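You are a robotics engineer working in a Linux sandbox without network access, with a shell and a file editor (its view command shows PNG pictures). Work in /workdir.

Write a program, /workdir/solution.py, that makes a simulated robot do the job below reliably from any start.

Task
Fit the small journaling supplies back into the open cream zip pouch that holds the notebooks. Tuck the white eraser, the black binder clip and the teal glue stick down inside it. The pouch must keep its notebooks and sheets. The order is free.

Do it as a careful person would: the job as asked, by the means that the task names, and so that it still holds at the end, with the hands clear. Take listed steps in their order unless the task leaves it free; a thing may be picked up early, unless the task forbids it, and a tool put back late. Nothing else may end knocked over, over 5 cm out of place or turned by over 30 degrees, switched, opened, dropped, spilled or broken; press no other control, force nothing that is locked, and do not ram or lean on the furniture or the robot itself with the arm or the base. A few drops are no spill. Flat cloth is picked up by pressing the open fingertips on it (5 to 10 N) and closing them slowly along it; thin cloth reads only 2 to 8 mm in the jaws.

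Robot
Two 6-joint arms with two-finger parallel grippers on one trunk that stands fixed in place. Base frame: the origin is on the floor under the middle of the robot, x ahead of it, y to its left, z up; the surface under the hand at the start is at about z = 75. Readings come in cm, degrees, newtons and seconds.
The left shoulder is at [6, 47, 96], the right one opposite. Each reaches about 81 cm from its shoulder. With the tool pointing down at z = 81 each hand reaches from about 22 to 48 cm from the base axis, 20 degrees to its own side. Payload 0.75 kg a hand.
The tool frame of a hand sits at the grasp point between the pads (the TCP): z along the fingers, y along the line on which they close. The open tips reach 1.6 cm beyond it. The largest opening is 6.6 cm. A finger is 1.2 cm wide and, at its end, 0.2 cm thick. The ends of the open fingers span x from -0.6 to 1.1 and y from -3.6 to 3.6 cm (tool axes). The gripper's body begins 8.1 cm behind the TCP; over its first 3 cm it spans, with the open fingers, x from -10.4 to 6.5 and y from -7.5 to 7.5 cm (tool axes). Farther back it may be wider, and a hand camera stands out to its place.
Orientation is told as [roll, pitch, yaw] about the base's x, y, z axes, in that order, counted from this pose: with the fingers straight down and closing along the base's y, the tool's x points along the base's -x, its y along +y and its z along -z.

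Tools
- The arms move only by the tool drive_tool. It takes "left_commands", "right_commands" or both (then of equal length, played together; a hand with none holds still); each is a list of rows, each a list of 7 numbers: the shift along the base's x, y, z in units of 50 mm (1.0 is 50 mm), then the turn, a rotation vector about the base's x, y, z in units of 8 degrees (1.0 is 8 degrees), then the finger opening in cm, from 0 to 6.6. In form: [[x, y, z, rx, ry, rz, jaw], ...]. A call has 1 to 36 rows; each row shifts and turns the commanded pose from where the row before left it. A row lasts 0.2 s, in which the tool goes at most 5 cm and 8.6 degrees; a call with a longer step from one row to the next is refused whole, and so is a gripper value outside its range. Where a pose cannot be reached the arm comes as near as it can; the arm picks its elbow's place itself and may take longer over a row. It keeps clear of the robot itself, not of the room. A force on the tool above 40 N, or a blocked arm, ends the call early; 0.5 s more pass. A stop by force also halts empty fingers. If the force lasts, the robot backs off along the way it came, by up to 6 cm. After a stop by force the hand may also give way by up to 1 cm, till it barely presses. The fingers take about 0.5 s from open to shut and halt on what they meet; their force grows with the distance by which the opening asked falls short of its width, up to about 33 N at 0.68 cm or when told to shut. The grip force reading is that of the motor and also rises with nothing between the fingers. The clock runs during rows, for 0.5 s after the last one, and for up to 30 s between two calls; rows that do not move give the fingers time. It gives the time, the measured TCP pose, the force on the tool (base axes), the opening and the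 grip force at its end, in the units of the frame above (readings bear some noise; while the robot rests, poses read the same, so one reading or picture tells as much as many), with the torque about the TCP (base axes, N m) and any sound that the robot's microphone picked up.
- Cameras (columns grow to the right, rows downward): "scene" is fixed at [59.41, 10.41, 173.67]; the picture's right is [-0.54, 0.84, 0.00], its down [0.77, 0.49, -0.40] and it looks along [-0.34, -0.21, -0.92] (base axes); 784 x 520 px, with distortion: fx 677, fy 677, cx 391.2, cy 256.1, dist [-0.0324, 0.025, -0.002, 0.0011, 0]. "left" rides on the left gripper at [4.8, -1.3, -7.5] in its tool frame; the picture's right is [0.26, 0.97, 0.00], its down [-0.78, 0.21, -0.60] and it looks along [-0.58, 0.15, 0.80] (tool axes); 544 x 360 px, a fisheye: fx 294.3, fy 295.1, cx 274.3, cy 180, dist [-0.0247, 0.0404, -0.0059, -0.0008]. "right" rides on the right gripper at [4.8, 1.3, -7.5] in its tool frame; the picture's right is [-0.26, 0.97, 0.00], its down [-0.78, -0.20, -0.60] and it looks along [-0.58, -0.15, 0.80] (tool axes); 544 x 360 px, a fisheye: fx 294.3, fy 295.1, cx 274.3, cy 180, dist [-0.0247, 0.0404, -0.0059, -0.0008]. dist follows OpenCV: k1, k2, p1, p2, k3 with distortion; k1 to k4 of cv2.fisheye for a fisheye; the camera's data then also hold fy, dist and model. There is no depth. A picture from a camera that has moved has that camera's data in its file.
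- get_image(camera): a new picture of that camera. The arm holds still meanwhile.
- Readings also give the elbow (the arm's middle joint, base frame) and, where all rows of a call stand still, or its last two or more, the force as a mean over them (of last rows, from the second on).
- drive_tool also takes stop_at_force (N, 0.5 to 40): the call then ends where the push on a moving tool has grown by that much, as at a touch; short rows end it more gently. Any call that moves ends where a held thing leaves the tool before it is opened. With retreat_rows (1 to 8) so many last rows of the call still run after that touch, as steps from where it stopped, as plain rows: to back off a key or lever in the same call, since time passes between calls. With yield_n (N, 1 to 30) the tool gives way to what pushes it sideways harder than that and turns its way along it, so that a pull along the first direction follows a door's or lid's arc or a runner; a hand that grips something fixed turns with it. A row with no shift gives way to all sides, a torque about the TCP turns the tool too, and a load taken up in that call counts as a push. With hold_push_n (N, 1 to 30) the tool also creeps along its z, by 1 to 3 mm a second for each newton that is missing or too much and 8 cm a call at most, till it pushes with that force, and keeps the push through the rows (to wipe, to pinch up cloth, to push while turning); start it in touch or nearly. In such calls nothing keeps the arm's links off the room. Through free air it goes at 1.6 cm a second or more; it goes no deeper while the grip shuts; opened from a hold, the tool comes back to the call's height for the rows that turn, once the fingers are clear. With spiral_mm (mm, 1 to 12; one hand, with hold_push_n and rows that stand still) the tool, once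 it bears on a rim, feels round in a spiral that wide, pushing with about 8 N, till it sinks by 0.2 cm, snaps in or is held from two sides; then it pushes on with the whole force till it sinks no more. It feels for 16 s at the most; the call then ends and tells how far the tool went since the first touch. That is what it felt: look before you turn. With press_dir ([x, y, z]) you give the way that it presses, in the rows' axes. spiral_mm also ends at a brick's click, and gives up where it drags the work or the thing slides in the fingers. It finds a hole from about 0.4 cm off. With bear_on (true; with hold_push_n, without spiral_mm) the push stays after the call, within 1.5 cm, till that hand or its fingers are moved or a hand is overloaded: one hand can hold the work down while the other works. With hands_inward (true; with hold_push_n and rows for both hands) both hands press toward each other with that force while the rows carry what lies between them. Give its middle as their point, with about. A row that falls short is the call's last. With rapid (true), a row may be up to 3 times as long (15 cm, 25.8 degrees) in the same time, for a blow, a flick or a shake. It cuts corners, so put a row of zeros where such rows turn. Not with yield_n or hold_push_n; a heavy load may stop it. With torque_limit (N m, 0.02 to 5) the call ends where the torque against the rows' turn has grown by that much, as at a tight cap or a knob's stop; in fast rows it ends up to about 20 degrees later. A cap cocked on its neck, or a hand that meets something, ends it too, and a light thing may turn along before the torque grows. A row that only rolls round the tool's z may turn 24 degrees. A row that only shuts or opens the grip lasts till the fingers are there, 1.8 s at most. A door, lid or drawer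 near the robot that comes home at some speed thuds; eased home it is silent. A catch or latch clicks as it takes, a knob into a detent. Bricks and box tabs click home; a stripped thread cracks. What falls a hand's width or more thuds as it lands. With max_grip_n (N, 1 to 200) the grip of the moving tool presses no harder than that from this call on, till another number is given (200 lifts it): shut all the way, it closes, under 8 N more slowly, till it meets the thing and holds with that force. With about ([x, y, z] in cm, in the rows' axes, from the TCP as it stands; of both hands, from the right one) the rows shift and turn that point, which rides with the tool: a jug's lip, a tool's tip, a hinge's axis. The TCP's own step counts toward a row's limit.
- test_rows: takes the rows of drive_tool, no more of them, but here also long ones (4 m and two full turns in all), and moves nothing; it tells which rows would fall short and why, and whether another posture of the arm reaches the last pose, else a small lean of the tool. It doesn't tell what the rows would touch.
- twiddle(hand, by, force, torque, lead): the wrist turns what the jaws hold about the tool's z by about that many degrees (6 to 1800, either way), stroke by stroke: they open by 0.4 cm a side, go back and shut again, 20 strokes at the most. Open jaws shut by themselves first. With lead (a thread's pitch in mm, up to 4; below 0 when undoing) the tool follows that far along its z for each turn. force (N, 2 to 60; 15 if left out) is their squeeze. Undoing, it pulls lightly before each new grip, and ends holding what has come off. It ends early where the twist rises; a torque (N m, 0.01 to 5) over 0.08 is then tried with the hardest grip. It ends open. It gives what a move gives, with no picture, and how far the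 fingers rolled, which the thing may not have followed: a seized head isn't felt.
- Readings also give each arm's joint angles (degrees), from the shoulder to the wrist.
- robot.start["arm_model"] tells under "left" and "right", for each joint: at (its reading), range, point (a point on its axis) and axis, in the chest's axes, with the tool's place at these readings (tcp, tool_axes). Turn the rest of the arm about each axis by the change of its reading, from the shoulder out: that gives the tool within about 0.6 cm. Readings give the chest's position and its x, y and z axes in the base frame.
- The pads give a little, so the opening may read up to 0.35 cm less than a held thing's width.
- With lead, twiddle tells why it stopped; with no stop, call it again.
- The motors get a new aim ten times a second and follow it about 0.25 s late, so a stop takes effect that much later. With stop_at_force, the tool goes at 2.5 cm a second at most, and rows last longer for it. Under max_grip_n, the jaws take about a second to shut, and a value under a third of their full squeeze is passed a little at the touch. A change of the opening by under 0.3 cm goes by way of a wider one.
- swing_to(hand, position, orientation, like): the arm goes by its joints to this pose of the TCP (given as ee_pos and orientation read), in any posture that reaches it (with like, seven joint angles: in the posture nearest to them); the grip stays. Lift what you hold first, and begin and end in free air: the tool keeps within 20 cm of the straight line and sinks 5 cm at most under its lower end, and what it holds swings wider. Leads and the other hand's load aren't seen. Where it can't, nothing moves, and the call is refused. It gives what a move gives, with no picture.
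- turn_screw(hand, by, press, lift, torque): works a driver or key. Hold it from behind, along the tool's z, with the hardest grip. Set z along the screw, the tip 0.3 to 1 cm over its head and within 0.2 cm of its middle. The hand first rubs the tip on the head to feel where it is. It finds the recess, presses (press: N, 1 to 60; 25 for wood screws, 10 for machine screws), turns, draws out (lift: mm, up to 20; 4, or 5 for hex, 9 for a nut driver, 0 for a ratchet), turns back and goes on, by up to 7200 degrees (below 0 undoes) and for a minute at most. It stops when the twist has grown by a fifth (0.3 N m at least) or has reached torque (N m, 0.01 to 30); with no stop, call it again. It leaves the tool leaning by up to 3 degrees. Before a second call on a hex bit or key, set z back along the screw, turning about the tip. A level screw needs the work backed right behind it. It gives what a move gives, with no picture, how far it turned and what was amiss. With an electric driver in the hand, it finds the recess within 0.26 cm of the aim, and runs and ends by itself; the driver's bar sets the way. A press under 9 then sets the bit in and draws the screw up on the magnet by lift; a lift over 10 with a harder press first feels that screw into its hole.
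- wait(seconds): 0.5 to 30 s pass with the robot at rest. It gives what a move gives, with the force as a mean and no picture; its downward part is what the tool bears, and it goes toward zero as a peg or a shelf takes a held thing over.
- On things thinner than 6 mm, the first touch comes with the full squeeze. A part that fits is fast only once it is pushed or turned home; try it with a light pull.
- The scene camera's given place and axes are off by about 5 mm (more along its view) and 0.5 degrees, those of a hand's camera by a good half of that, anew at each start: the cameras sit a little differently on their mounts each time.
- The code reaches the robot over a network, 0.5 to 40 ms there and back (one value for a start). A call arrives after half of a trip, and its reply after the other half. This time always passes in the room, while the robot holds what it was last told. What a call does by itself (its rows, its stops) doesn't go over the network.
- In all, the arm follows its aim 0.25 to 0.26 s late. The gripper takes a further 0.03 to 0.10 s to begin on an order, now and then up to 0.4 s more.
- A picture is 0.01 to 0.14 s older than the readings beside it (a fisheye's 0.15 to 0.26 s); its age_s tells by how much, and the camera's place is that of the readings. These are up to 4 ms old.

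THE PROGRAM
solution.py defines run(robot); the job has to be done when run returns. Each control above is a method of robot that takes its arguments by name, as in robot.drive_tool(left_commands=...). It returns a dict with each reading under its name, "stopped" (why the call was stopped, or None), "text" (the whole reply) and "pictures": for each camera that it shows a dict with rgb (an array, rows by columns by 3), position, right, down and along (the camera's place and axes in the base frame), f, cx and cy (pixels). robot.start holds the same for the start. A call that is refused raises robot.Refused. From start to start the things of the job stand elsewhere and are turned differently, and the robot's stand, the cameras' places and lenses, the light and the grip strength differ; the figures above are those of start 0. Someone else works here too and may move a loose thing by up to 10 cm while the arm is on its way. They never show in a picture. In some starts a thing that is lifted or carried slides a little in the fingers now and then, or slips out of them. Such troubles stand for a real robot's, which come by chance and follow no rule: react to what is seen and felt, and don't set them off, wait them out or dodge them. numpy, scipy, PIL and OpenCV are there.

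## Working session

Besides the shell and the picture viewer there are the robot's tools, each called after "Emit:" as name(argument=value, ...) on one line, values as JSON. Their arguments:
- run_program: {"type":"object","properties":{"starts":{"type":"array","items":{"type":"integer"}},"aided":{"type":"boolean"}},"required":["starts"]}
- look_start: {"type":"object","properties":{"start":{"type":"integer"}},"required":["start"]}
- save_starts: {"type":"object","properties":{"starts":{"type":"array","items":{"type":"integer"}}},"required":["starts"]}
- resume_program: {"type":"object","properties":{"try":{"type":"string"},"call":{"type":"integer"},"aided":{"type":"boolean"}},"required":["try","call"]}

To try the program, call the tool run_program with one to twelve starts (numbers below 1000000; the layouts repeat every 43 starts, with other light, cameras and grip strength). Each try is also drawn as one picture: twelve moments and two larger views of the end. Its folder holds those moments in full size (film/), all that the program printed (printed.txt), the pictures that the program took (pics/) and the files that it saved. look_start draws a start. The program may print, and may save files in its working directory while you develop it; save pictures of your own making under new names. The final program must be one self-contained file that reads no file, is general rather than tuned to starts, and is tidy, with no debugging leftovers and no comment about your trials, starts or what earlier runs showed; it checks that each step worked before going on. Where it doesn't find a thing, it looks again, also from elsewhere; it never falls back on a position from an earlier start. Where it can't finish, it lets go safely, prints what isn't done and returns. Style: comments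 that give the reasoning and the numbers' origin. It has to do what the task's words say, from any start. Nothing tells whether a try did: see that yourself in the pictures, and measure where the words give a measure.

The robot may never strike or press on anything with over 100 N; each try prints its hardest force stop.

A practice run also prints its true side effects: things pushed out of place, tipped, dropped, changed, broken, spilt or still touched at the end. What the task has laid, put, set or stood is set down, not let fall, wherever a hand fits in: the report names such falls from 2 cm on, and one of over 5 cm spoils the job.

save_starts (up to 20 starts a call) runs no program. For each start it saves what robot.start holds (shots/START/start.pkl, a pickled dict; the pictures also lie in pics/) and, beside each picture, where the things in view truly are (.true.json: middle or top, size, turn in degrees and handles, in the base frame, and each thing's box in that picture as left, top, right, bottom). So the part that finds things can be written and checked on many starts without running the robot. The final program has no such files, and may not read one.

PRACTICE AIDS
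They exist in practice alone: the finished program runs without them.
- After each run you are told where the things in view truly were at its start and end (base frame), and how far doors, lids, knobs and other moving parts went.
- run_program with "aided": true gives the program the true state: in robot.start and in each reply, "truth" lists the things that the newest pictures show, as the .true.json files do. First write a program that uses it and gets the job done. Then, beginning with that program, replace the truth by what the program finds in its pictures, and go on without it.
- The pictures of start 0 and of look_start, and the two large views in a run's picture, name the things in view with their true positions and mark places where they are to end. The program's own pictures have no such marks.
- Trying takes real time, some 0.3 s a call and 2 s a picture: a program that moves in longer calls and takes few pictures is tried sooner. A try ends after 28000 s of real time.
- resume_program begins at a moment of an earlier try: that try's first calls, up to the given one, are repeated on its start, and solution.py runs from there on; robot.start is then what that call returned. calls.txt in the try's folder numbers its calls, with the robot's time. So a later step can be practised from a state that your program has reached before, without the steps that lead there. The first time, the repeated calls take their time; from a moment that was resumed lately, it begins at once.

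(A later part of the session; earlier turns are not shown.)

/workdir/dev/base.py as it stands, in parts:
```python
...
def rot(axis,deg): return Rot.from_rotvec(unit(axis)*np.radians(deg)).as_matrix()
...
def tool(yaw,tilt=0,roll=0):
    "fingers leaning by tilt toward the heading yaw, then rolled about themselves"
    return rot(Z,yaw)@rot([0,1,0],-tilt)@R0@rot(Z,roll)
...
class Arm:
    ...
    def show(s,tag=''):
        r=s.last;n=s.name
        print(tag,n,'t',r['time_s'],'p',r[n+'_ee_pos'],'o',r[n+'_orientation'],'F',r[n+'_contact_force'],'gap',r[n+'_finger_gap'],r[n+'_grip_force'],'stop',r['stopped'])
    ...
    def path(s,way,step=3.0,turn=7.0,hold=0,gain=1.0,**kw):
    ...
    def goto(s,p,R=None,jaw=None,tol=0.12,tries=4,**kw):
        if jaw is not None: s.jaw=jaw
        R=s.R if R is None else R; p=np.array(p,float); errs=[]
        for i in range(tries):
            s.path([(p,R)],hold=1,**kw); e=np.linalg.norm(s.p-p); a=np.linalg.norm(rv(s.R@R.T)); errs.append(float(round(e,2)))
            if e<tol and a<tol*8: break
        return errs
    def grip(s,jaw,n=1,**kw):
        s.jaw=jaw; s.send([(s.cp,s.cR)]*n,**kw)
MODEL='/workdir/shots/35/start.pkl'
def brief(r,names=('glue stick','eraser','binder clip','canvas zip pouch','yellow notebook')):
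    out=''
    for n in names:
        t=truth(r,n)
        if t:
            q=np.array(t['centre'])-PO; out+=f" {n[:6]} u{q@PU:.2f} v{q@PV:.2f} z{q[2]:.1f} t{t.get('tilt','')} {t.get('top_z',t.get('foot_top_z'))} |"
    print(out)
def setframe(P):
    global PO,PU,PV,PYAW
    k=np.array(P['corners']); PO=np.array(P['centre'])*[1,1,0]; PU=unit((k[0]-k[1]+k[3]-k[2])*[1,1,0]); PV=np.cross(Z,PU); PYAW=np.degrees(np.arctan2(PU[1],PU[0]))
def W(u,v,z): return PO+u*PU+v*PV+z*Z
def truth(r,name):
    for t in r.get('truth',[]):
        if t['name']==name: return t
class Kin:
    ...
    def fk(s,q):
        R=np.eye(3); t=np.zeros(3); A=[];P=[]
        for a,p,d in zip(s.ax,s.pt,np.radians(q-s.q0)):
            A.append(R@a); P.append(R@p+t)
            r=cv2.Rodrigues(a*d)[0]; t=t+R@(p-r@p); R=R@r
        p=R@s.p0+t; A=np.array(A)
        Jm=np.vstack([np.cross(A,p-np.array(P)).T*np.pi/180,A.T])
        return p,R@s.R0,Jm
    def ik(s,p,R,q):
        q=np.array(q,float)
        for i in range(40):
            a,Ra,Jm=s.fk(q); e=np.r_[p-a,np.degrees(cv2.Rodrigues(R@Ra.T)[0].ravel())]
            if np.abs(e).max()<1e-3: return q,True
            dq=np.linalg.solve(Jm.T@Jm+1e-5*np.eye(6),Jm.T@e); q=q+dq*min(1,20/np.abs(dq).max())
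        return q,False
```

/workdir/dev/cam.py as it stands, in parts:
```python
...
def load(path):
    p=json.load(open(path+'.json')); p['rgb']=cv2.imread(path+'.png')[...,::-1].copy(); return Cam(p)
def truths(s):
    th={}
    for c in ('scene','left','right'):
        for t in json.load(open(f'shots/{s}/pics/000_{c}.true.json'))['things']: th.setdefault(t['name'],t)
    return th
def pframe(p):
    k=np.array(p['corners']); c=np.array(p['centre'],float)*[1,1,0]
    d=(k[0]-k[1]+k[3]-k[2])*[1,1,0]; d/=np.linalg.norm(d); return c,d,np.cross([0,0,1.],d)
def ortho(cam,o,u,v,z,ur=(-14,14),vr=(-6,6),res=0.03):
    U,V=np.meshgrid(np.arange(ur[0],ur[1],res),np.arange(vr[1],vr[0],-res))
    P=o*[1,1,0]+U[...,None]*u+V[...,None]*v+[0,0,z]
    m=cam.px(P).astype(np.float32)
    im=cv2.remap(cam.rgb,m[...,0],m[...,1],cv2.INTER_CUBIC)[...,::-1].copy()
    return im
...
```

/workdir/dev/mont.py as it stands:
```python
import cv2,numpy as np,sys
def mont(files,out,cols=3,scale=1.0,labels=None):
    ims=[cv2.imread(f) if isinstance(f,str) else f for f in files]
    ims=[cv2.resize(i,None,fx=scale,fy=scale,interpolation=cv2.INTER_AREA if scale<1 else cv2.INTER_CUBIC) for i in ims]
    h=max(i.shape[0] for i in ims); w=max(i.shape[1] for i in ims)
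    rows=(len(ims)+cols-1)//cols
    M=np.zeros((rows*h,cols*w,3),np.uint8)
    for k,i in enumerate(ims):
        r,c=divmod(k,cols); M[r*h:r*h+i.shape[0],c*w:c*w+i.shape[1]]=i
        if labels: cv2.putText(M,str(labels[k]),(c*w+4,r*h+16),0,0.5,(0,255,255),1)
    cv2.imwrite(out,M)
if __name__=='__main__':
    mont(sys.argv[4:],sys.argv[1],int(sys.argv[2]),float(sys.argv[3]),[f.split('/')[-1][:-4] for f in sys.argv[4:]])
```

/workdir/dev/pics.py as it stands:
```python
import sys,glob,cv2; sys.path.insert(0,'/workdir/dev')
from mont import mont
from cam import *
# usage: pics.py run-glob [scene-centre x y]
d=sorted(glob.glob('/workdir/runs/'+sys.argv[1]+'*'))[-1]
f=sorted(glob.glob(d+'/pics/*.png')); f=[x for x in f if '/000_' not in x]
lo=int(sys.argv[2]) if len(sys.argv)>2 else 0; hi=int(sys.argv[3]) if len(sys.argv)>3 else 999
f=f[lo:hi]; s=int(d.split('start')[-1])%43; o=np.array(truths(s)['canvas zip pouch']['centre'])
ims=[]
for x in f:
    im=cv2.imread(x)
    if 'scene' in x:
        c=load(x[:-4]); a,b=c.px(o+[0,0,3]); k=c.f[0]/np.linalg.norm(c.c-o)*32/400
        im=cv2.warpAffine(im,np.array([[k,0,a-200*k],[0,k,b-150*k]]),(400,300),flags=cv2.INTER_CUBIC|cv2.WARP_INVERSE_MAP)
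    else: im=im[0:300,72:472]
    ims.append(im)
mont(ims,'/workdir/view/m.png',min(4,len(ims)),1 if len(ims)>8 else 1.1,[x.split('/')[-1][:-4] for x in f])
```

View /workdir/view/m.png

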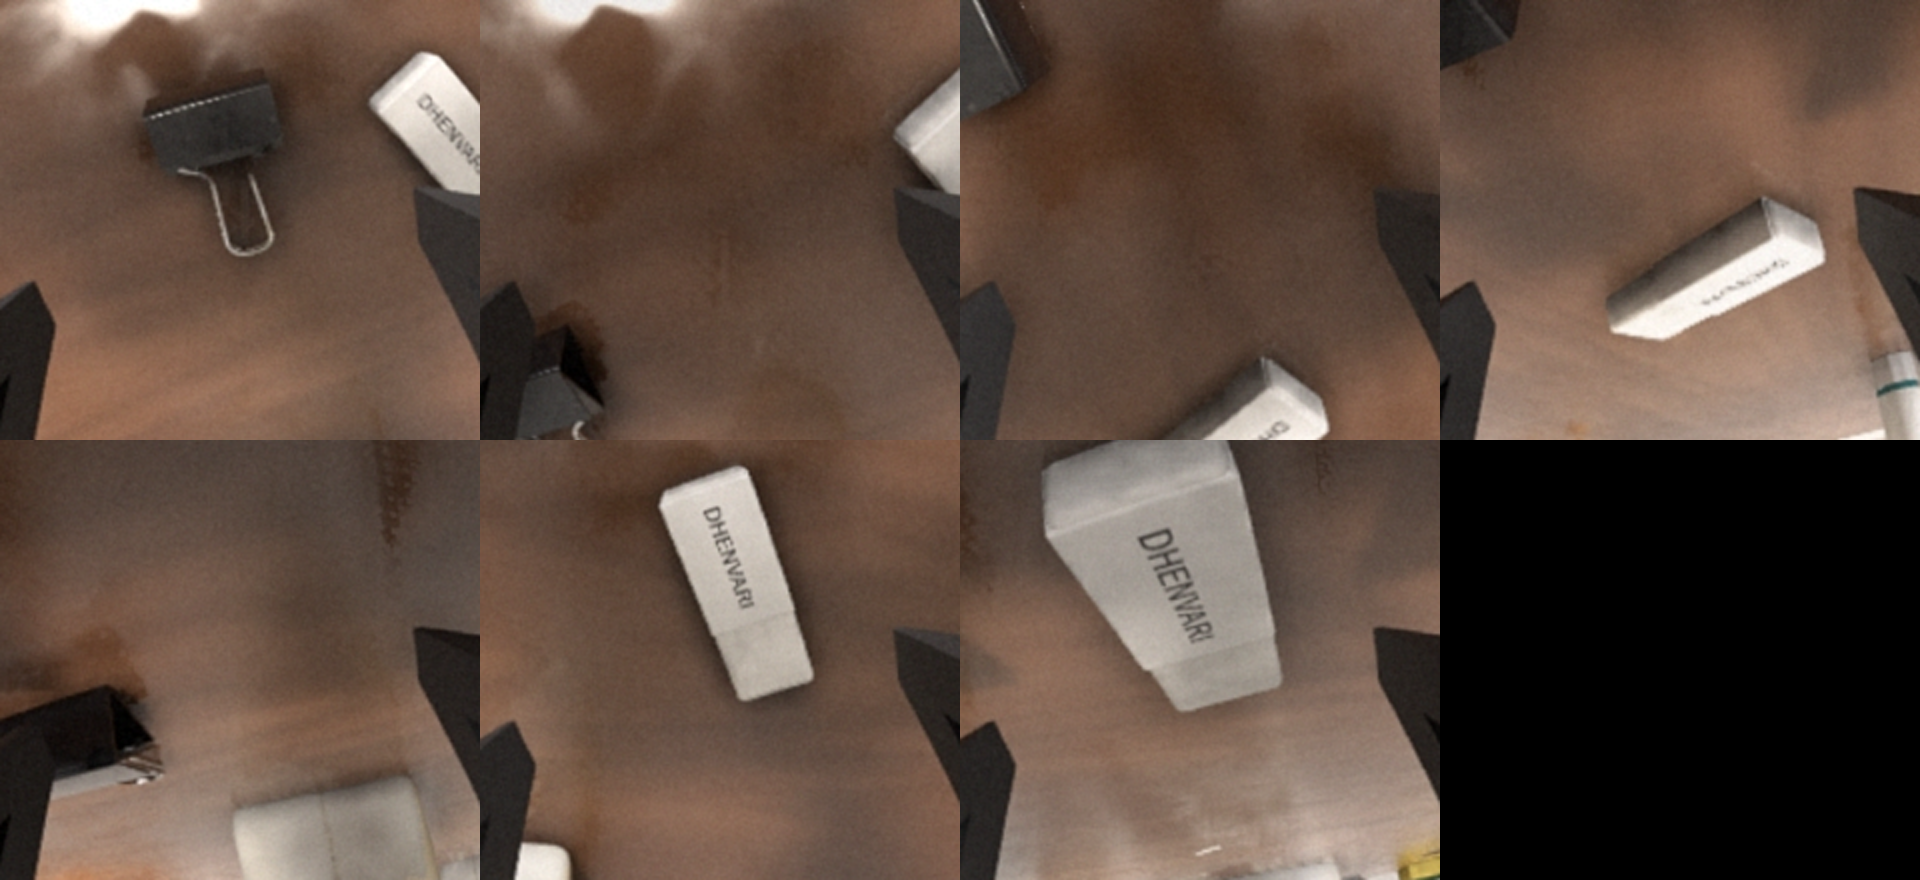

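```bash
cd /workdir; cat >> dev/base.py <<'E'
def solve(A,p,R):
    K=A.K; sg=1 if A.name=='left' else -1; best=None
    w=p-20*R[:,2]-K.pt[1]; q1=-sg*np.degrees(np.arctan2(w[1],w[0]))
    for q6 in (0,120,-120):
        q,ok=K.ik(p,R,[q1,30,70,0,60,q6]); q=(q+180)%360-180
        if ok and (q>K.lim[:,0]+2).all() and (q<K.lim[:,1]-2).all() and q[2]>13 and q[4]>0: return q
def jmove(A,p,R,**kw):
    q=solve(A,p,R); assert q is not None
    n=int(np.abs(q-A.q).max()/5)+1
    A.path([A.K.fk(A.q+(q-A.q)*k/n)[:2] for k in range(1,n+1)],step=4,turn=8,**kw)
def again(robot,name,jaw):
    robot.start=robot.drive_tool(**{name+'_commands':[[0,0,0,0,0,0,jaw]]})
    A=Arm(robot,name); A.jaw=jaw; return A
E
cat dev/base.py > solution.py; cat >> solution.py <<'E'
N=('glue stick','eraser','canvas zip pouch')
def run(robot):
    L=again(robot,'left',3)
    setframe({'centre': [58.4, 36.5, 80.8], 'corners': [[63.3, 44.1, 75.0], [49.8, 33.9, 75.0], [53.7, 28.8, 75.1], [67.1, 39.1, 75.0]]})
    e=np.array([29.8,5.7,75.6]); h=rot(Z,-100)@[1,0,0]; R=tool(-100,45)
    t=e-1.8*h-0.9*R[:,2]; t[2]=76.9
    L.jaw=4; jmove(L,t+[0,0,12],R); print(L.goto(t+[0,0,2],R)); robot.get_image(camera='left')
    print(L.goto(t,R)); L.show(); L.grip(0); L.show(); brief(robot.get_image(camera='left'),N)
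    L.goto(L.p+[0,0,15],tries=1)
    R=tool(PYAW-45,45,180)
    jmove(L,W(-5.5,1,100),R); print(L.goto(W(-5.5,1,96),R)); r=robot.get_image(camera='left'); brief(r,N); E=truth(r,'eraser'); print(E, L.q)
    off=L.p-np.array(E['centre']); print(off)
    def put(u,v,foot,**kw):
        print(L.goto(W(u,v,foot+3.1)+off,R,**kw)); L.show(); brief(robot.get_image(camera='left'),N); robot.get_image(camera='scene')
    put(-5.5,1,86.9)
    put(-8.1,2.4,86.9,step=.5)
    put(-8.1,2.4,84.5,step=.5,tries=1)
    put(-8.1,2.4,82,step=.5,tries=1)
    put(-8.1,2.4,80.5,step=.5,tries=1)
    L.grip(2.8,2); L.goto(L.p+[0,0,8],tries=1);  brief(robot.get_image(camera='left'),N); brief(robot.get_image(camera='scene'),N)
E
```

```text
(no output)
```

Emit:
resume_program(try="runs/009_start35", call=38, aided=true)

```text
start 35: the program ran to its end; ended at 70 s after 38 calls; force stops 1, the hardest at 40 N; side effects: none; picture: runs/011_start35/film.png
truly, at the start (base frame, cm): glue stick middle [35.6, 26.0, 79.8], turned 131.0 degrees; canvas zip pouch middle [58.4, 36.5, 80.8]; eraser middle [29.8, 5.7, 75.6], turned -100.0 degrees; binder clip middle [47.2, 9.2, 75.8], turned -132.0 degrees; zip pull middle [66.3, 41.0, 87.7], turned to -5.5 degrees (shut 0.0, open 25.0)
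truly, at the end (base frame, cm): glue stick middle [51.7, 31.6, 80.6], turned 174.0 degrees; canvas zip pouch middle [58.3, 36.3, 80.6]; eraser middle [48.9, 38.5, 75.6], turned -133.0 degrees; binder clip middle [47.2, 9.2, 75.8], turned -132.0 degrees; yellow notebook cover middle [58.6, 37.4, 80.7], turned to -0.0 degrees (shut 0.0, open 180.0); white memo book cover middle [57.6, 38.5, 80.4], turned to -0.0 degrees (shut 0.0, open 180.0); sticker sheet middle [59.6, 34.2, 80.7], its own corners [[55.1, 30.5, 75.1], [64.3, 37.6, 75.1], [64.0, 37.9, 86.2], [54.8, 30.8, 86.2]], 10% lying open; white memo book middle [58.0, 38.0, 80.3], turned -52.0 degrees; sticker sheet middle [59.5, 34.3, 80.5], its own corners [[54.7, 30.5, 75.1], [64.4, 37.9, 75.1], [64.2, 38.1, 85.9], [54.6, 30.7, 85.9]], 10% lying open; grey notebook cover middle [59.0, 36.0, 80.3], turned to -0.0 degrees (shut 0.0, open 180.0); yellow notebook middle [59.0, 36.8, 80.8], turned 127.0 degrees; black sticker album cover middle [57.2, 38.8, 80.0], turned to -0.0 degrees (shut 0.0, open 180.0); kraft card middle [60.0, 34.3, 80.7], its own corners [[56.5, 31.4, 75.1], [63.6, 36.9, 75.1], [63.3, 37.3, 86.3], [56.3, 31.8, 86.3]], 12% lying open; grey notebook middle [59.5, 35.4, 80.2], turned 128.0 degrees; pouch zip slider middle [65.3, 42.0, 87.5], turned -146.0 degrees; zip pull middle [65.9, 41.0, 87.0], turned to 25.0 degrees (shut 0.0, open 25.0)
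truly, parts that move: zip pull turns from 0 (shut) to 25 (open) degrees: -5.5 at the start, -5.5 to 25 on the way, 25 at the end; black sticker album cover turns from 0 (shut) to 180 (open) degrees: -0 at the start, -0 to -0 on the way, -0 at the end; white memo book cover turns from 0 (shut) to 180 (open) degrees: -0 at the start, -0 to -0 on the way, -0 at the end; grey notebook cover turns from 0 (shut) to 180 (open) degrees: -0 at the start, -0 to -0 on the way, -0 at the end; yellow notebook cover turns from 0 (shut) to 180 (open) degrees: 0 at the start, 0 to 0 on the way, -0 at the end; key ring turns from 0 (shut) to 120 (open) degrees: -3.5 at the start, -5.6 to -3.5 on the way, -4.5 at the end; pink sticker book cover turns from 0 (shut) to 180 (open) degrees: -0 at the start, -0 to -0 on the way, -0 at the end; lobster clasp turns from 0 (shut) to 110 (open) degrees: -1.8 at the start, -1.8 to -1.8 on the way, -1.8 at the end
[0.35, 0.11]
[0.68, 0.66, 0.65, 0.69]
 left t 47.8 p [30.47, 7.9, 77.51] o [0.2, -45.6, -100.0] F [2.0, -1.3, 1.2] gap 4.03 0.0 stop stopped in row 2 (left hand): the force on the tool passed its limit at 40 N (the readings are from after the stop); the commanded pose is now the measured one
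 left t 48.8 p [30.48, 7.9, 77.53] o [0.2, -45.6, -99.9] F [-0.8, -0.4, 1.4] gap 2.09 33.0 stop None
 glue s u-8.36 v0.08 z80.5 t2 [75.6, 85.4] | eraser u-42.13 v-6.62 z75.6 t3 [75.0, 76.3] | canvas u-0.22 v0.04 z80.6 t 87.7 |
[0.36, 0.11]
 glue s u-8.36 v0.08 z80.5 t2 [75.6, 85.4] | eraser u-5.20 v-0.56 z94.2 t90 [91.1, 97.4] | canvas u-0.22 v0.04 z80.6 t 87.7 |
{'name': 'eraser', 'centre': [54.6, 32.9, 94.2], 'size': [6.2, 2.2, 1.2], 'yaw': 81.0, 'tilt': 90, 'foot_top_z': [91.1, 97.4]} [  18.45079481    6.49078348  113.47799908  -26.76735984   17.25289286
 -146.89554214]
[-1.08  1.07  1.83]
[0.14, 0.09]
 left t 58.4 p [52.41, 35.0, 91.88] o [0.4, 44.8, 172.6] F [-13.8, 5.0, 1.4] gap 2.09 33.5 stop None
 glue s u-8.36 v0.08 z80.5 t2 [75.6, 85.4] | eraser u-5.67 v0.80 z90.0 t89 [86.8, 93.2] | canvas u-0.22 v0.04 z80.6 t 87.7 |
[0.31, 0.13, 0.1]
 left t 62.4 p [49.52, 34.55, 91.82] o [-0.5, 44.9, 171.9] F [-11.3, 7.6, 2.8] gap 2.09 33.1 stop None
 glue s u-8.30 v0.16 z80.5 t2 [75.6, 85.4] | eraser u-8.36 v2.22 z89.9 t89 [86.7, 93.1] | canvas u-0.14 v-0.02 z80.6 t 87.7 |
[0.14]
 left t 64.2 p [49.34, 34.61, 89.33] o [0.3, 45.1, 172.5] F [1.2, -2.1, 2.9] gap 2.09 33.0 stop None
 glue s u-8.30 v0.16 z80.5 t2 [75.6, 85.4] | eraser u-8.60 v2.41 z87.2 t89 [84.1, 90.4] | canvas u-0.14 v-0.02 z80.6 t 87.7 |
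[0.06]
 left t 65.9 p [49.39, 34.62, 86.95] o [0.0, 44.8, 172.3] F [2.9, 0.9, 3.7] gap 2.09 32.8 stop None
 glue s u-8.30 v0.16 z80.6 t2 [75.7, 85.5] | eraser u-8.68 v2.47 z84.7 t88 [81.6, 87.9] | canvas u-0.14 v-0.02 z80.6 t 87.7 |
[0.26]
 left t 67.5 p [49.21, 34.57, 85.28] o [-0.1, 44.9, 172.1] F [0.1, 1.8, 4.3] gap 2.09 32.8 stop None
 glue s u-8.38 v0.22 z80.6 t2 [75.7, 85.5] | eraser u-8.84 v2.59 z83.1 t88 [79.9, 86.2] | canvas u-0.14 v-0.02 z80.6 t 87.7 |
 glue s u-8.30 v0.16 z80.6 t2 [75.7, 85.5] | eraser u-6.34 v7.35 z75.6 t0 [75.0, 76.2] | canvas u-0.20 v-0.10 z80.6 t 87.7 |
 glue s u-8.30 v0.16 z80.6 t2 [75.7, 85.5] | eraser u-6.34 v7.35 z75.6 t0 [75.0, 76.2] | canvas u-0.20 v-0.10 z80.6 t 87.7 |
```

```bash
cd /workdir; python3 dev/pics.py '' 0
```

```text
(no output)
```

View /workdir/view/m.png

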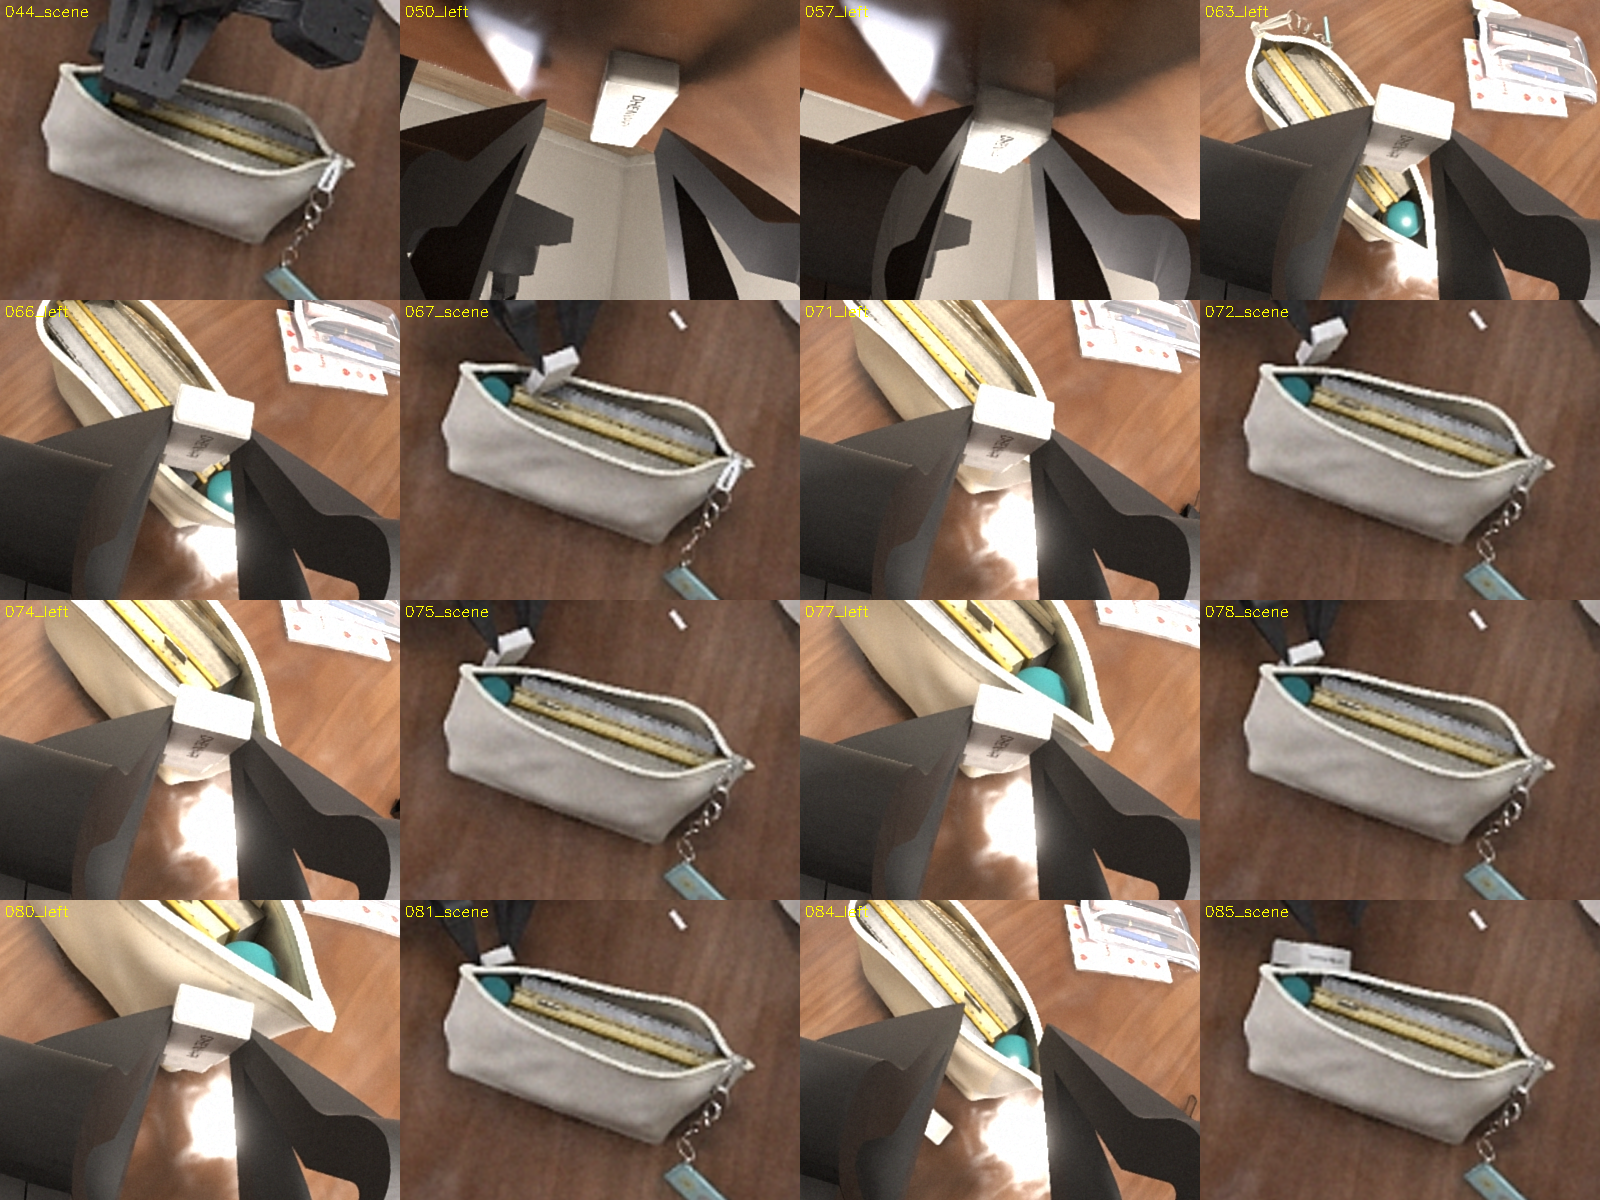

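```bash
cd /workdir; cat > dev/rim3d.py <<'E'
import sys; sys.path.insert(0,'dev')
from cam import *; from mont import mont
from scipy.interpolate import CubicSpline
from scipy.optimize import least_squares, minimize
from scipy.ndimage import map_coordinates
np.set_printoptions(precision=2,suppress=True,linewidth=200)
Lw=np.array([(-10.6,0.5),(-9,1.1),(-7,2.2),(-5,2.8),(-2.5,3.05),(0,3.15),(2.5,3.35),(4.5,3.45),(6,3.0),(7.3,2.0),(8.7,0.6)])
Rw=np.array([(-10.6,0.4),(-9,-0.4),(-7,-1.8),(-5,-2.8),(-2.5,-3.4),(0,-3.55),(2.5,-3.4),(4.5,-2.8),(6,-2.0),(7.3,-1.0),(8.7,0.2)])
us=np.linspace(-9.5,8,36)
# per picture: rim ridge points and the yellow book's centre line, on rectified pictures
obs=[]
for s in range(60):
    c=load(f'shots/{s}/pics/000_scene'); T=truths(s); o,u,v=pframe(T['canvas zip pouch'])
    res=0.05; im=ortho(c,o,u,v,87.8,(-14,14),(-8,8),res).astype(np.float32); g=cv2.GaussianBlur(im.mean(2),(0,0),1.5)
    ridge=g-cv2.GaussianBlur(g,(0,0),7)
    pts=np.vstack([np.c_[us,CubicSpline(w[:,0],w[:,1])(us)] for w in (Lw,Rw)])
    def samp(I,p): return map_coordinates(I,[(8-p[...,1])/res,(p[...,0]+14)/res],order=1)
    best=max((samp(ridge,pts+[a,b]).mean(),a,b) for a in np.arange(-2,2,.1) for b in np.arange(-2,2,.1))
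    if best[0]<22 or (im.sum(2)==0)[80:240,40:520].any(): continue
    sh=np.array(best[1:]); dv=np.arange(-.5,.51,.02)
    prof=samp(ridge,(pts+sh)[:,None]+np.c_[0*dv,dv][None]); k=prof.argmax(1); ok=prof.max(1)>15
    P=pts+sh+np.c_[0*k,dv[k]]
    yel=cv2.GaussianBlur((im[...,2]+im[...,1])/2-im[...,0],(0,0),1); cl=c.c-o; cl=np.array([cl@u,cl@v,cl[2]])
    vv=np.arange(-2,2,.02)+sh[1]; uu=np.arange(-3,5,.1)+sh[0]
    y=samp(yel,np.stack(np.meshgrid(uu,vv),-1)).mean(1); d=np.gradient(y)
    lo,hi=vv[d.argmax()],vv[d.argmin()]
    obs.append((s,cl,P,ok,sh,lo,hi)); print(s,cl,sh,round(best[0]),round(lo-sh[1],2),round(hi-sh[1],2))
pickle.dump(obs,open('dev/rimobs.pkl','wb'))
def proj(cl,P): return cl[:2]+(P[:,:2]-cl[:2])*((cl[2]-87.8)/(cl[2]-P[:,2]))[:,None]
n=len(Lw); m=len(obs)
def res(x):
    out=[]; V=x[:2*n].reshape(2,n); Zs=x[2*n:4*n].reshape(2,n); S=x[4*n:].reshape(m,2); ud=np.linspace(-10.6,8.7,120)
    for (s,cl,P,ok,sh,lo,hi),t in zip(obs,S):
        for w in range(2):
            Q=proj(cl,np.c_[ud,CubicSpline(Lw[:,0],V[w])(ud),CubicSpline(Lw[:,0],Zs[w])(ud)])+t
            p=P[36*w:36*w+36]; out.append((np.interp(p[:,0],Q[:,0],Q[:,1])-p[:,1])*ok[36*w:36*w+36])
        e=proj(cl,np.array([[1,-0.55,86.5],[1,0.75,86.5]]))+t
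        out.append([3*(e[0,1]-lo if cl[1]>0 else e[1,1]-hi)]); out.append(t*.05)
    out.append(np.diff(Zs,2).ravel()*.3)
    return np.concatenate(out)
x=least_squares(res,np.r_[Lw[:,1],Rw[:,1],np.full(2*n,87.8),np.concatenate([o[4] for o in obs])],loss='soft_l1',f_scale=.08).x
print('u',Lw[:,0]);print(x[:4*n].reshape(4,n)); print(np.median(np.abs(res(x))), x[4*n:].reshape(m,2).mean(0))
E
python3 dev/rim3d.py | tail -32
```

```text
16 [ -8.07 -15.19 173.36] [-0.8 -0.2] 46 -0.78 0.62
20 [  9.96 -18.07 204.75] [-0.8 -0.4] 51 -0.82 0.68
21 [-35.59  17.58 179.64] [-1.4 -0.8] 33 -0.22 1.32
22 [-19.62  11.79 178.67] [-1.   0.2] 40 -0.28 1.12
23 [ -3.15  25.12 174.02] [-0.1  0.7] 43 -0.02 1.42
25 [-26.97  10.87 181.32] [-0.7 -0.5] 42 -0.28 1.18
26 [ 10.91   7.99 207.73] [0.5 0.8] 41 -0.38 1.08
27 [-39.58   5.7  172.95] [-0.7 -0.6] 40 -0.38 1.02
29 [-35.05  23.32 179.81] [-0.1  1.6] 45 -0.08 1.38
30 [-44.5    4.18 180.14] [ 1.  -0.8] 62 -0.48 1.02
32 [ -7.85  -8.58 177.89] [0.3 0.5] 50 -0.68 0.82
34 [-38.24  -1.13 179.18] [-1.2  0.2] 39 -0.48 1.02
36 [-10.07   7.88 177.73] [1.  0.1] 48 -0.38 1.12
40 [-60.44   0.56 179.31] [ 0.5 -0.9] 41 -0.58 0.98
41 [-36.63 -17.93 191.58] [-0.1  1.3] 24 -0.92 0.52
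43 [ -7.2   30.23 174.05] [0.  0.9] 34 0.12 1.68
45 [-61.27  15.87 177.1 ] [0.7 0.9] 47 -0.28 1.28
46 [ -4.36   7.81 210.6 ] [-1.1  0.4] 46 -0.42 1.08
48 [-44.66  12.73 217.38] [-0.7 -0.8] 52 -0.32 1.18
50 [ -7.04 -29.41 173.07] [0.3 0.6] 45 -1.12 0.32
51 [-56.88  -2.67 176.4 ] [ 1.1 -0.1] 47 -0.58 0.92
52 [-15.42 -30.75 211.85] [-0.3 -1. ] 40 -0.92 0.52
53 [ -4.37  17.35 168.82] [0.5 0.1] 39 -0.12 1.32
55 [-60.31 -27.28 211.61] [ 0.3 -0.5] 34 -0.92 0.58
57 [-32.56  11.84 178.13] [ 0.1 -0.3] 53 -0.28 1.28
58 [-14.71 -41.22 172.32] [0.3 0. ] 42 -1.42 0.02
u [-10.6  -9.   -7.   -5.   -2.5   0.    2.5   4.5   6.    7.3   8.7]
[[ 0.46  0.98  1.95  2.52  2.81  2.95  3.18  3.24  2.81  1.74  0.34]
 [-0.42 -0.26 -1.72 -2.65 -3.3  -3.58 -3.35 -2.74 -1.88 -0.84  0.15]
 [88.3  88.19 88.16 88.13 88.08 88.11 88.14 88.18 88.23 88.08 87.84]
 [87.88 87.82 87.76 87.97 88.07 88.1  88.11 88.08 88.   87.87 87.91]]
0.03171718189104089 [0.01 0.14]
```

```bash
cd /workdir; ls; ls dev runs; cat dev/base.py
```

```text
dev
pics
runs
shots
solution.py
start0
view
dev:
base.py
cam.py
inner.py
lag.py
lag2.py
lag3.py
last.sh
mont.py
pics.py
rim3d.py
rimobs.pkl
truths.py

runs:
004_start20
005_start35
006_start35
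007_start35
008_start2
008_start45
009_start35
010_start0
011_start35
import numpy as np, cv2, json, pickle
from scipy.spatial.transform import Rotation as Rot
R0=np.diag([-1.,1.,-1.])
def unit(v):
    v=np.asarray(v,float); return v/np.linalg.norm(v)
def rpy_to_R(o): return Rot.from_euler('xyz',o,degrees=True).as_matrix()@R0
def R_to_rpy(R): return Rot.from_matrix(R@R0.T).as_euler('xyz',degrees=True)
def rot(axis,deg): return Rot.from_rotvec(unit(axis)*np.radians(deg)).as_matrix()
Z=np.array([0,0,1.])
def tool(yaw,tilt=0,roll=0):
    "fingers leaning by tilt toward the heading yaw, then rolled about themselves"
    return rot(Z,yaw)@rot([0,1,0],-tilt)@R0@rot(Z,roll)
def rv(R): return Rot.from_matrix(R).as_rotvec(degrees=True)
def rm(w): return Rot.from_rotvec(w,degrees=True).as_matrix()
class Arm:
    def __init__(s,robot,name,r=None):
        s.robot,s.name=robot,name; s.last=r or robot.start; s.jaw=6.6
        s.K=Kin(robot.start if 'arm_model' in robot.start else pickle.load(open(MODEL,'rb')),name); s.sync()
        s.cp,s.cR=s.p.copy(),s.R.copy(); s.s=np.zeros(6)
    def sync(s):
        s.p=np.array(s.last[s.name+'_ee_pos']); s.R=rpy_to_R(s.last[s.name+'_orientation'])
        s.q=s.K.ik(s.p,s.R,np.array(s.last[s.name+'_joint angles'])[s.K.J])[0]
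    def show(s,tag=''):
        r=s.last;n=s.name
        print(tag,n,'t',r['time_s'],'p',r[n+'_ee_pos'],'o',r[n+'_orientation'],'F',r[n+'_contact_force'],'gap',r[n+'_finger_gap'],r[n+'_grip_force'],'stop',r['stopped'])
    def play(s,p):
        g=(np.hypot(*(p-s.K.pt[1])[:2])-50)/20
        return np.array([.19,1.15+.3*g,.58+.1*g,.2,.28,.24])
    def send(s,poses,**kw):
        rows=[]
        for p,R in poses:
            d=p-s.cp; w=rv(R@s.cR.T); n=int(max(1,np.ceil(np.linalg.norm(d)/4.9),np.ceil(np.linalg.norm(w)/8.4)))
            rows+=[[*map(float,d/5/n),*map(float,w/8/n),float(s.jaw)]]*n; s.cp,s.cR=p,R
        for i in range(0,len(rows),36):
            s.last=s.robot.drive_tool(**{s.name+'_commands':rows[i:i+36]},**kw)
        s.sync()
    def path(s,way,step=3.0,turn=7.0,hold=0,gain=1.0,**kw):
        K=s.K; qc0=K.ik(s.cp,s.cR,s.q)[0]
        pc,Rc,_=K.fk(s.q+s.s); op,oR=s.cp-pc,Rc.T@s.cR
        q=s.q.copy(); st=s.s.copy(); a,Ra=s.p,s.R; poses=[]; run=np.zeros(6)
        for p,R in way:
            d=np.asarray(p)-a; w=rv(R@Ra.T); n=int(max(1,np.ceil(np.linalg.norm(d)/step),np.ceil(np.linalg.norm(w)/turn)))
            for k in range(1,n+1):
                pk=a+d*k/n; qk,ok=K.ik(pk,rm(w*k/n)@Ra,q); assert ok,('unreachable',pk)
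                dq=qk-q; D=s.play(pk); run=np.where(run*dq>0,run+dq,dq)
                st=np.where(np.abs(run)>.05,np.sign(run)*D*gain,st); q=qk
                pc,Rc,_=K.fk(q+st); poses.append((pc+op,Rc@oR))
            a,Ra=np.asarray(p,float),R
        q0=s.q; s.send(poses+poses[-1:]*hold,**kw)
        D=s.play(s.p); moved=s.q-q0
        s.s=np.where(np.abs(moved)>.25,np.sign(st)*D,np.clip(st+q-s.q,-D,D))
    def goto(s,p,R=None,jaw=None,tol=0.12,tries=4,**kw):
        if jaw is not None: s.jaw=jaw
        R=s.R if R is None else R; p=np.array(p,float); errs=[]
        for i in range(tries):
            s.path([(p,R)],hold=1,**kw); e=np.linalg.norm(s.p-p); a=np.linalg.norm(rv(s.R@R.T)); errs.append(float(round(e,2)))
            if e<tol and a<tol*8: break
        return errs
    def grip(s,jaw,n=1,**kw):
        s.jaw=jaw; s.send([(s.cp,s.cR)]*n,**kw)
MODEL='/workdir/shots/35/start.pkl'
def brief(r,names=('glue stick','eraser','binder clip','canvas zip pouch','yellow notebook')):
    out=''
    for n in names:
        t=truth(r,n)
        if t:
            q=np.array(t['centre'])-PO; out+=f" {n[:6]} u{q@PU:.2f} v{q@PV:.2f} z{q[2]:.1f} t{t.get('tilt','')} {t.get('top_z',t.get('foot_top_z'))} |"
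    print(out)
def setframe(P):
    global PO,PU,PV,PYAW
    k=np.array(P['corners']); PO=np.array(P['centre'])*[1,1,0]; PU=unit((k[0]-k[1]+k[3]-k[2])*[1,1,0]); PV=np.cross(Z,PU); PYAW=np.degrees(np.arctan2(PU[1],PU[0]))
def W(u,v,z): return PO+u*PU+v*PV+z*Z
def truth(r,name):
    for t in r.get('truth',[]):
        if t['name']==name: return t
class Kin:
    def __init__(s,start,name):
        m=start['arm_model'][name]; J=[i for i,r in enumerate(m['range']) if r[1]>r[0]]; s.J=J
        C=np.array(start['chest axes']).T; c=np.array(start['chest position'])
        s.q0=np.array(m['at'])[J]; s.lim=np.array(m['range'])[J]
        s.pt=np.array(m['point'])[J]@C.T+c; s.ax=np.array([unit(a) for a in np.array(m['axis'])[J]@C.T])
        s.p0=C@np.array(m['tcp'])+c; U,_,V=np.linalg.svd(C@np.array(m['tool_axes']).T); s.R0=U@V
    def fk(s,q):
        R=np.eye(3); t=np.zeros(3); A=[];P=[]
        for a,p,d in zip(s.ax,s.pt,np.radians(q-s.q0)):
            A.append(R@a); P.append(R@p+t)
            r=cv2.Rodrigues(a*d)[0]; t=t+R@(p-r@p); R=R@r
        p=R@s.p0+t; A=np.array(A)
        Jm=np.vstack([np.cross(A,p-np.array(P)).T*np.pi/180,A.T])
        return p,R@s.R0,Jm
    def ik(s,p,R,q):
        q=np.array(q,float)
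        for i in range(40):
            a,Ra,Jm=s.fk(q); e=np.r_[p-a,np.degrees(cv2.Rodrigues(R@Ra.T)[0].ravel())]
            if np.abs(e).max()<1e-3: return q,True
            dq=np.linalg.solve(Jm.T@Jm+1e-5*np.eye(6),Jm.T@e); q=q+dq*min(1,20/np.abs(dq).max())
        return q,False
def solve(A,p,R):
    K=A.K; sg=1 if A.name=='left' else -1; best=None
    w=p-20*R[:,2]-K.pt[1]; q1=-sg*np.degrees(np.arctan2(w[1],w[0]))
    for q6 in (0,120,-120):
        q,ok=K.ik(p,R,[q1,30,70,0,60,q6]); q=(q+180)%360-180
        if ok and (q>K.lim[:,0]+2).all() and (q<K.lim[:,1]-2).all() and q[2]>13 and q[4]>0: return q
def jmove(A,p,R,**kw):
    q=solve(A,p,R); assert q is not None
    n=int(np.abs(q-A.q).max()/5)+1
    A.path([A.K.fk(A.q+(q-A.q)*k/n)[:2] for k in range(1,n+1)],step=4,turn=8,**kw)
def again(robot,name,jaw):
    robot.start=robot.drive_tool(**{name+'_commands':[[0,0,0,0,0,0,jaw]]})
    A=Arm(robot,name); A.jaw=jaw; return A
```

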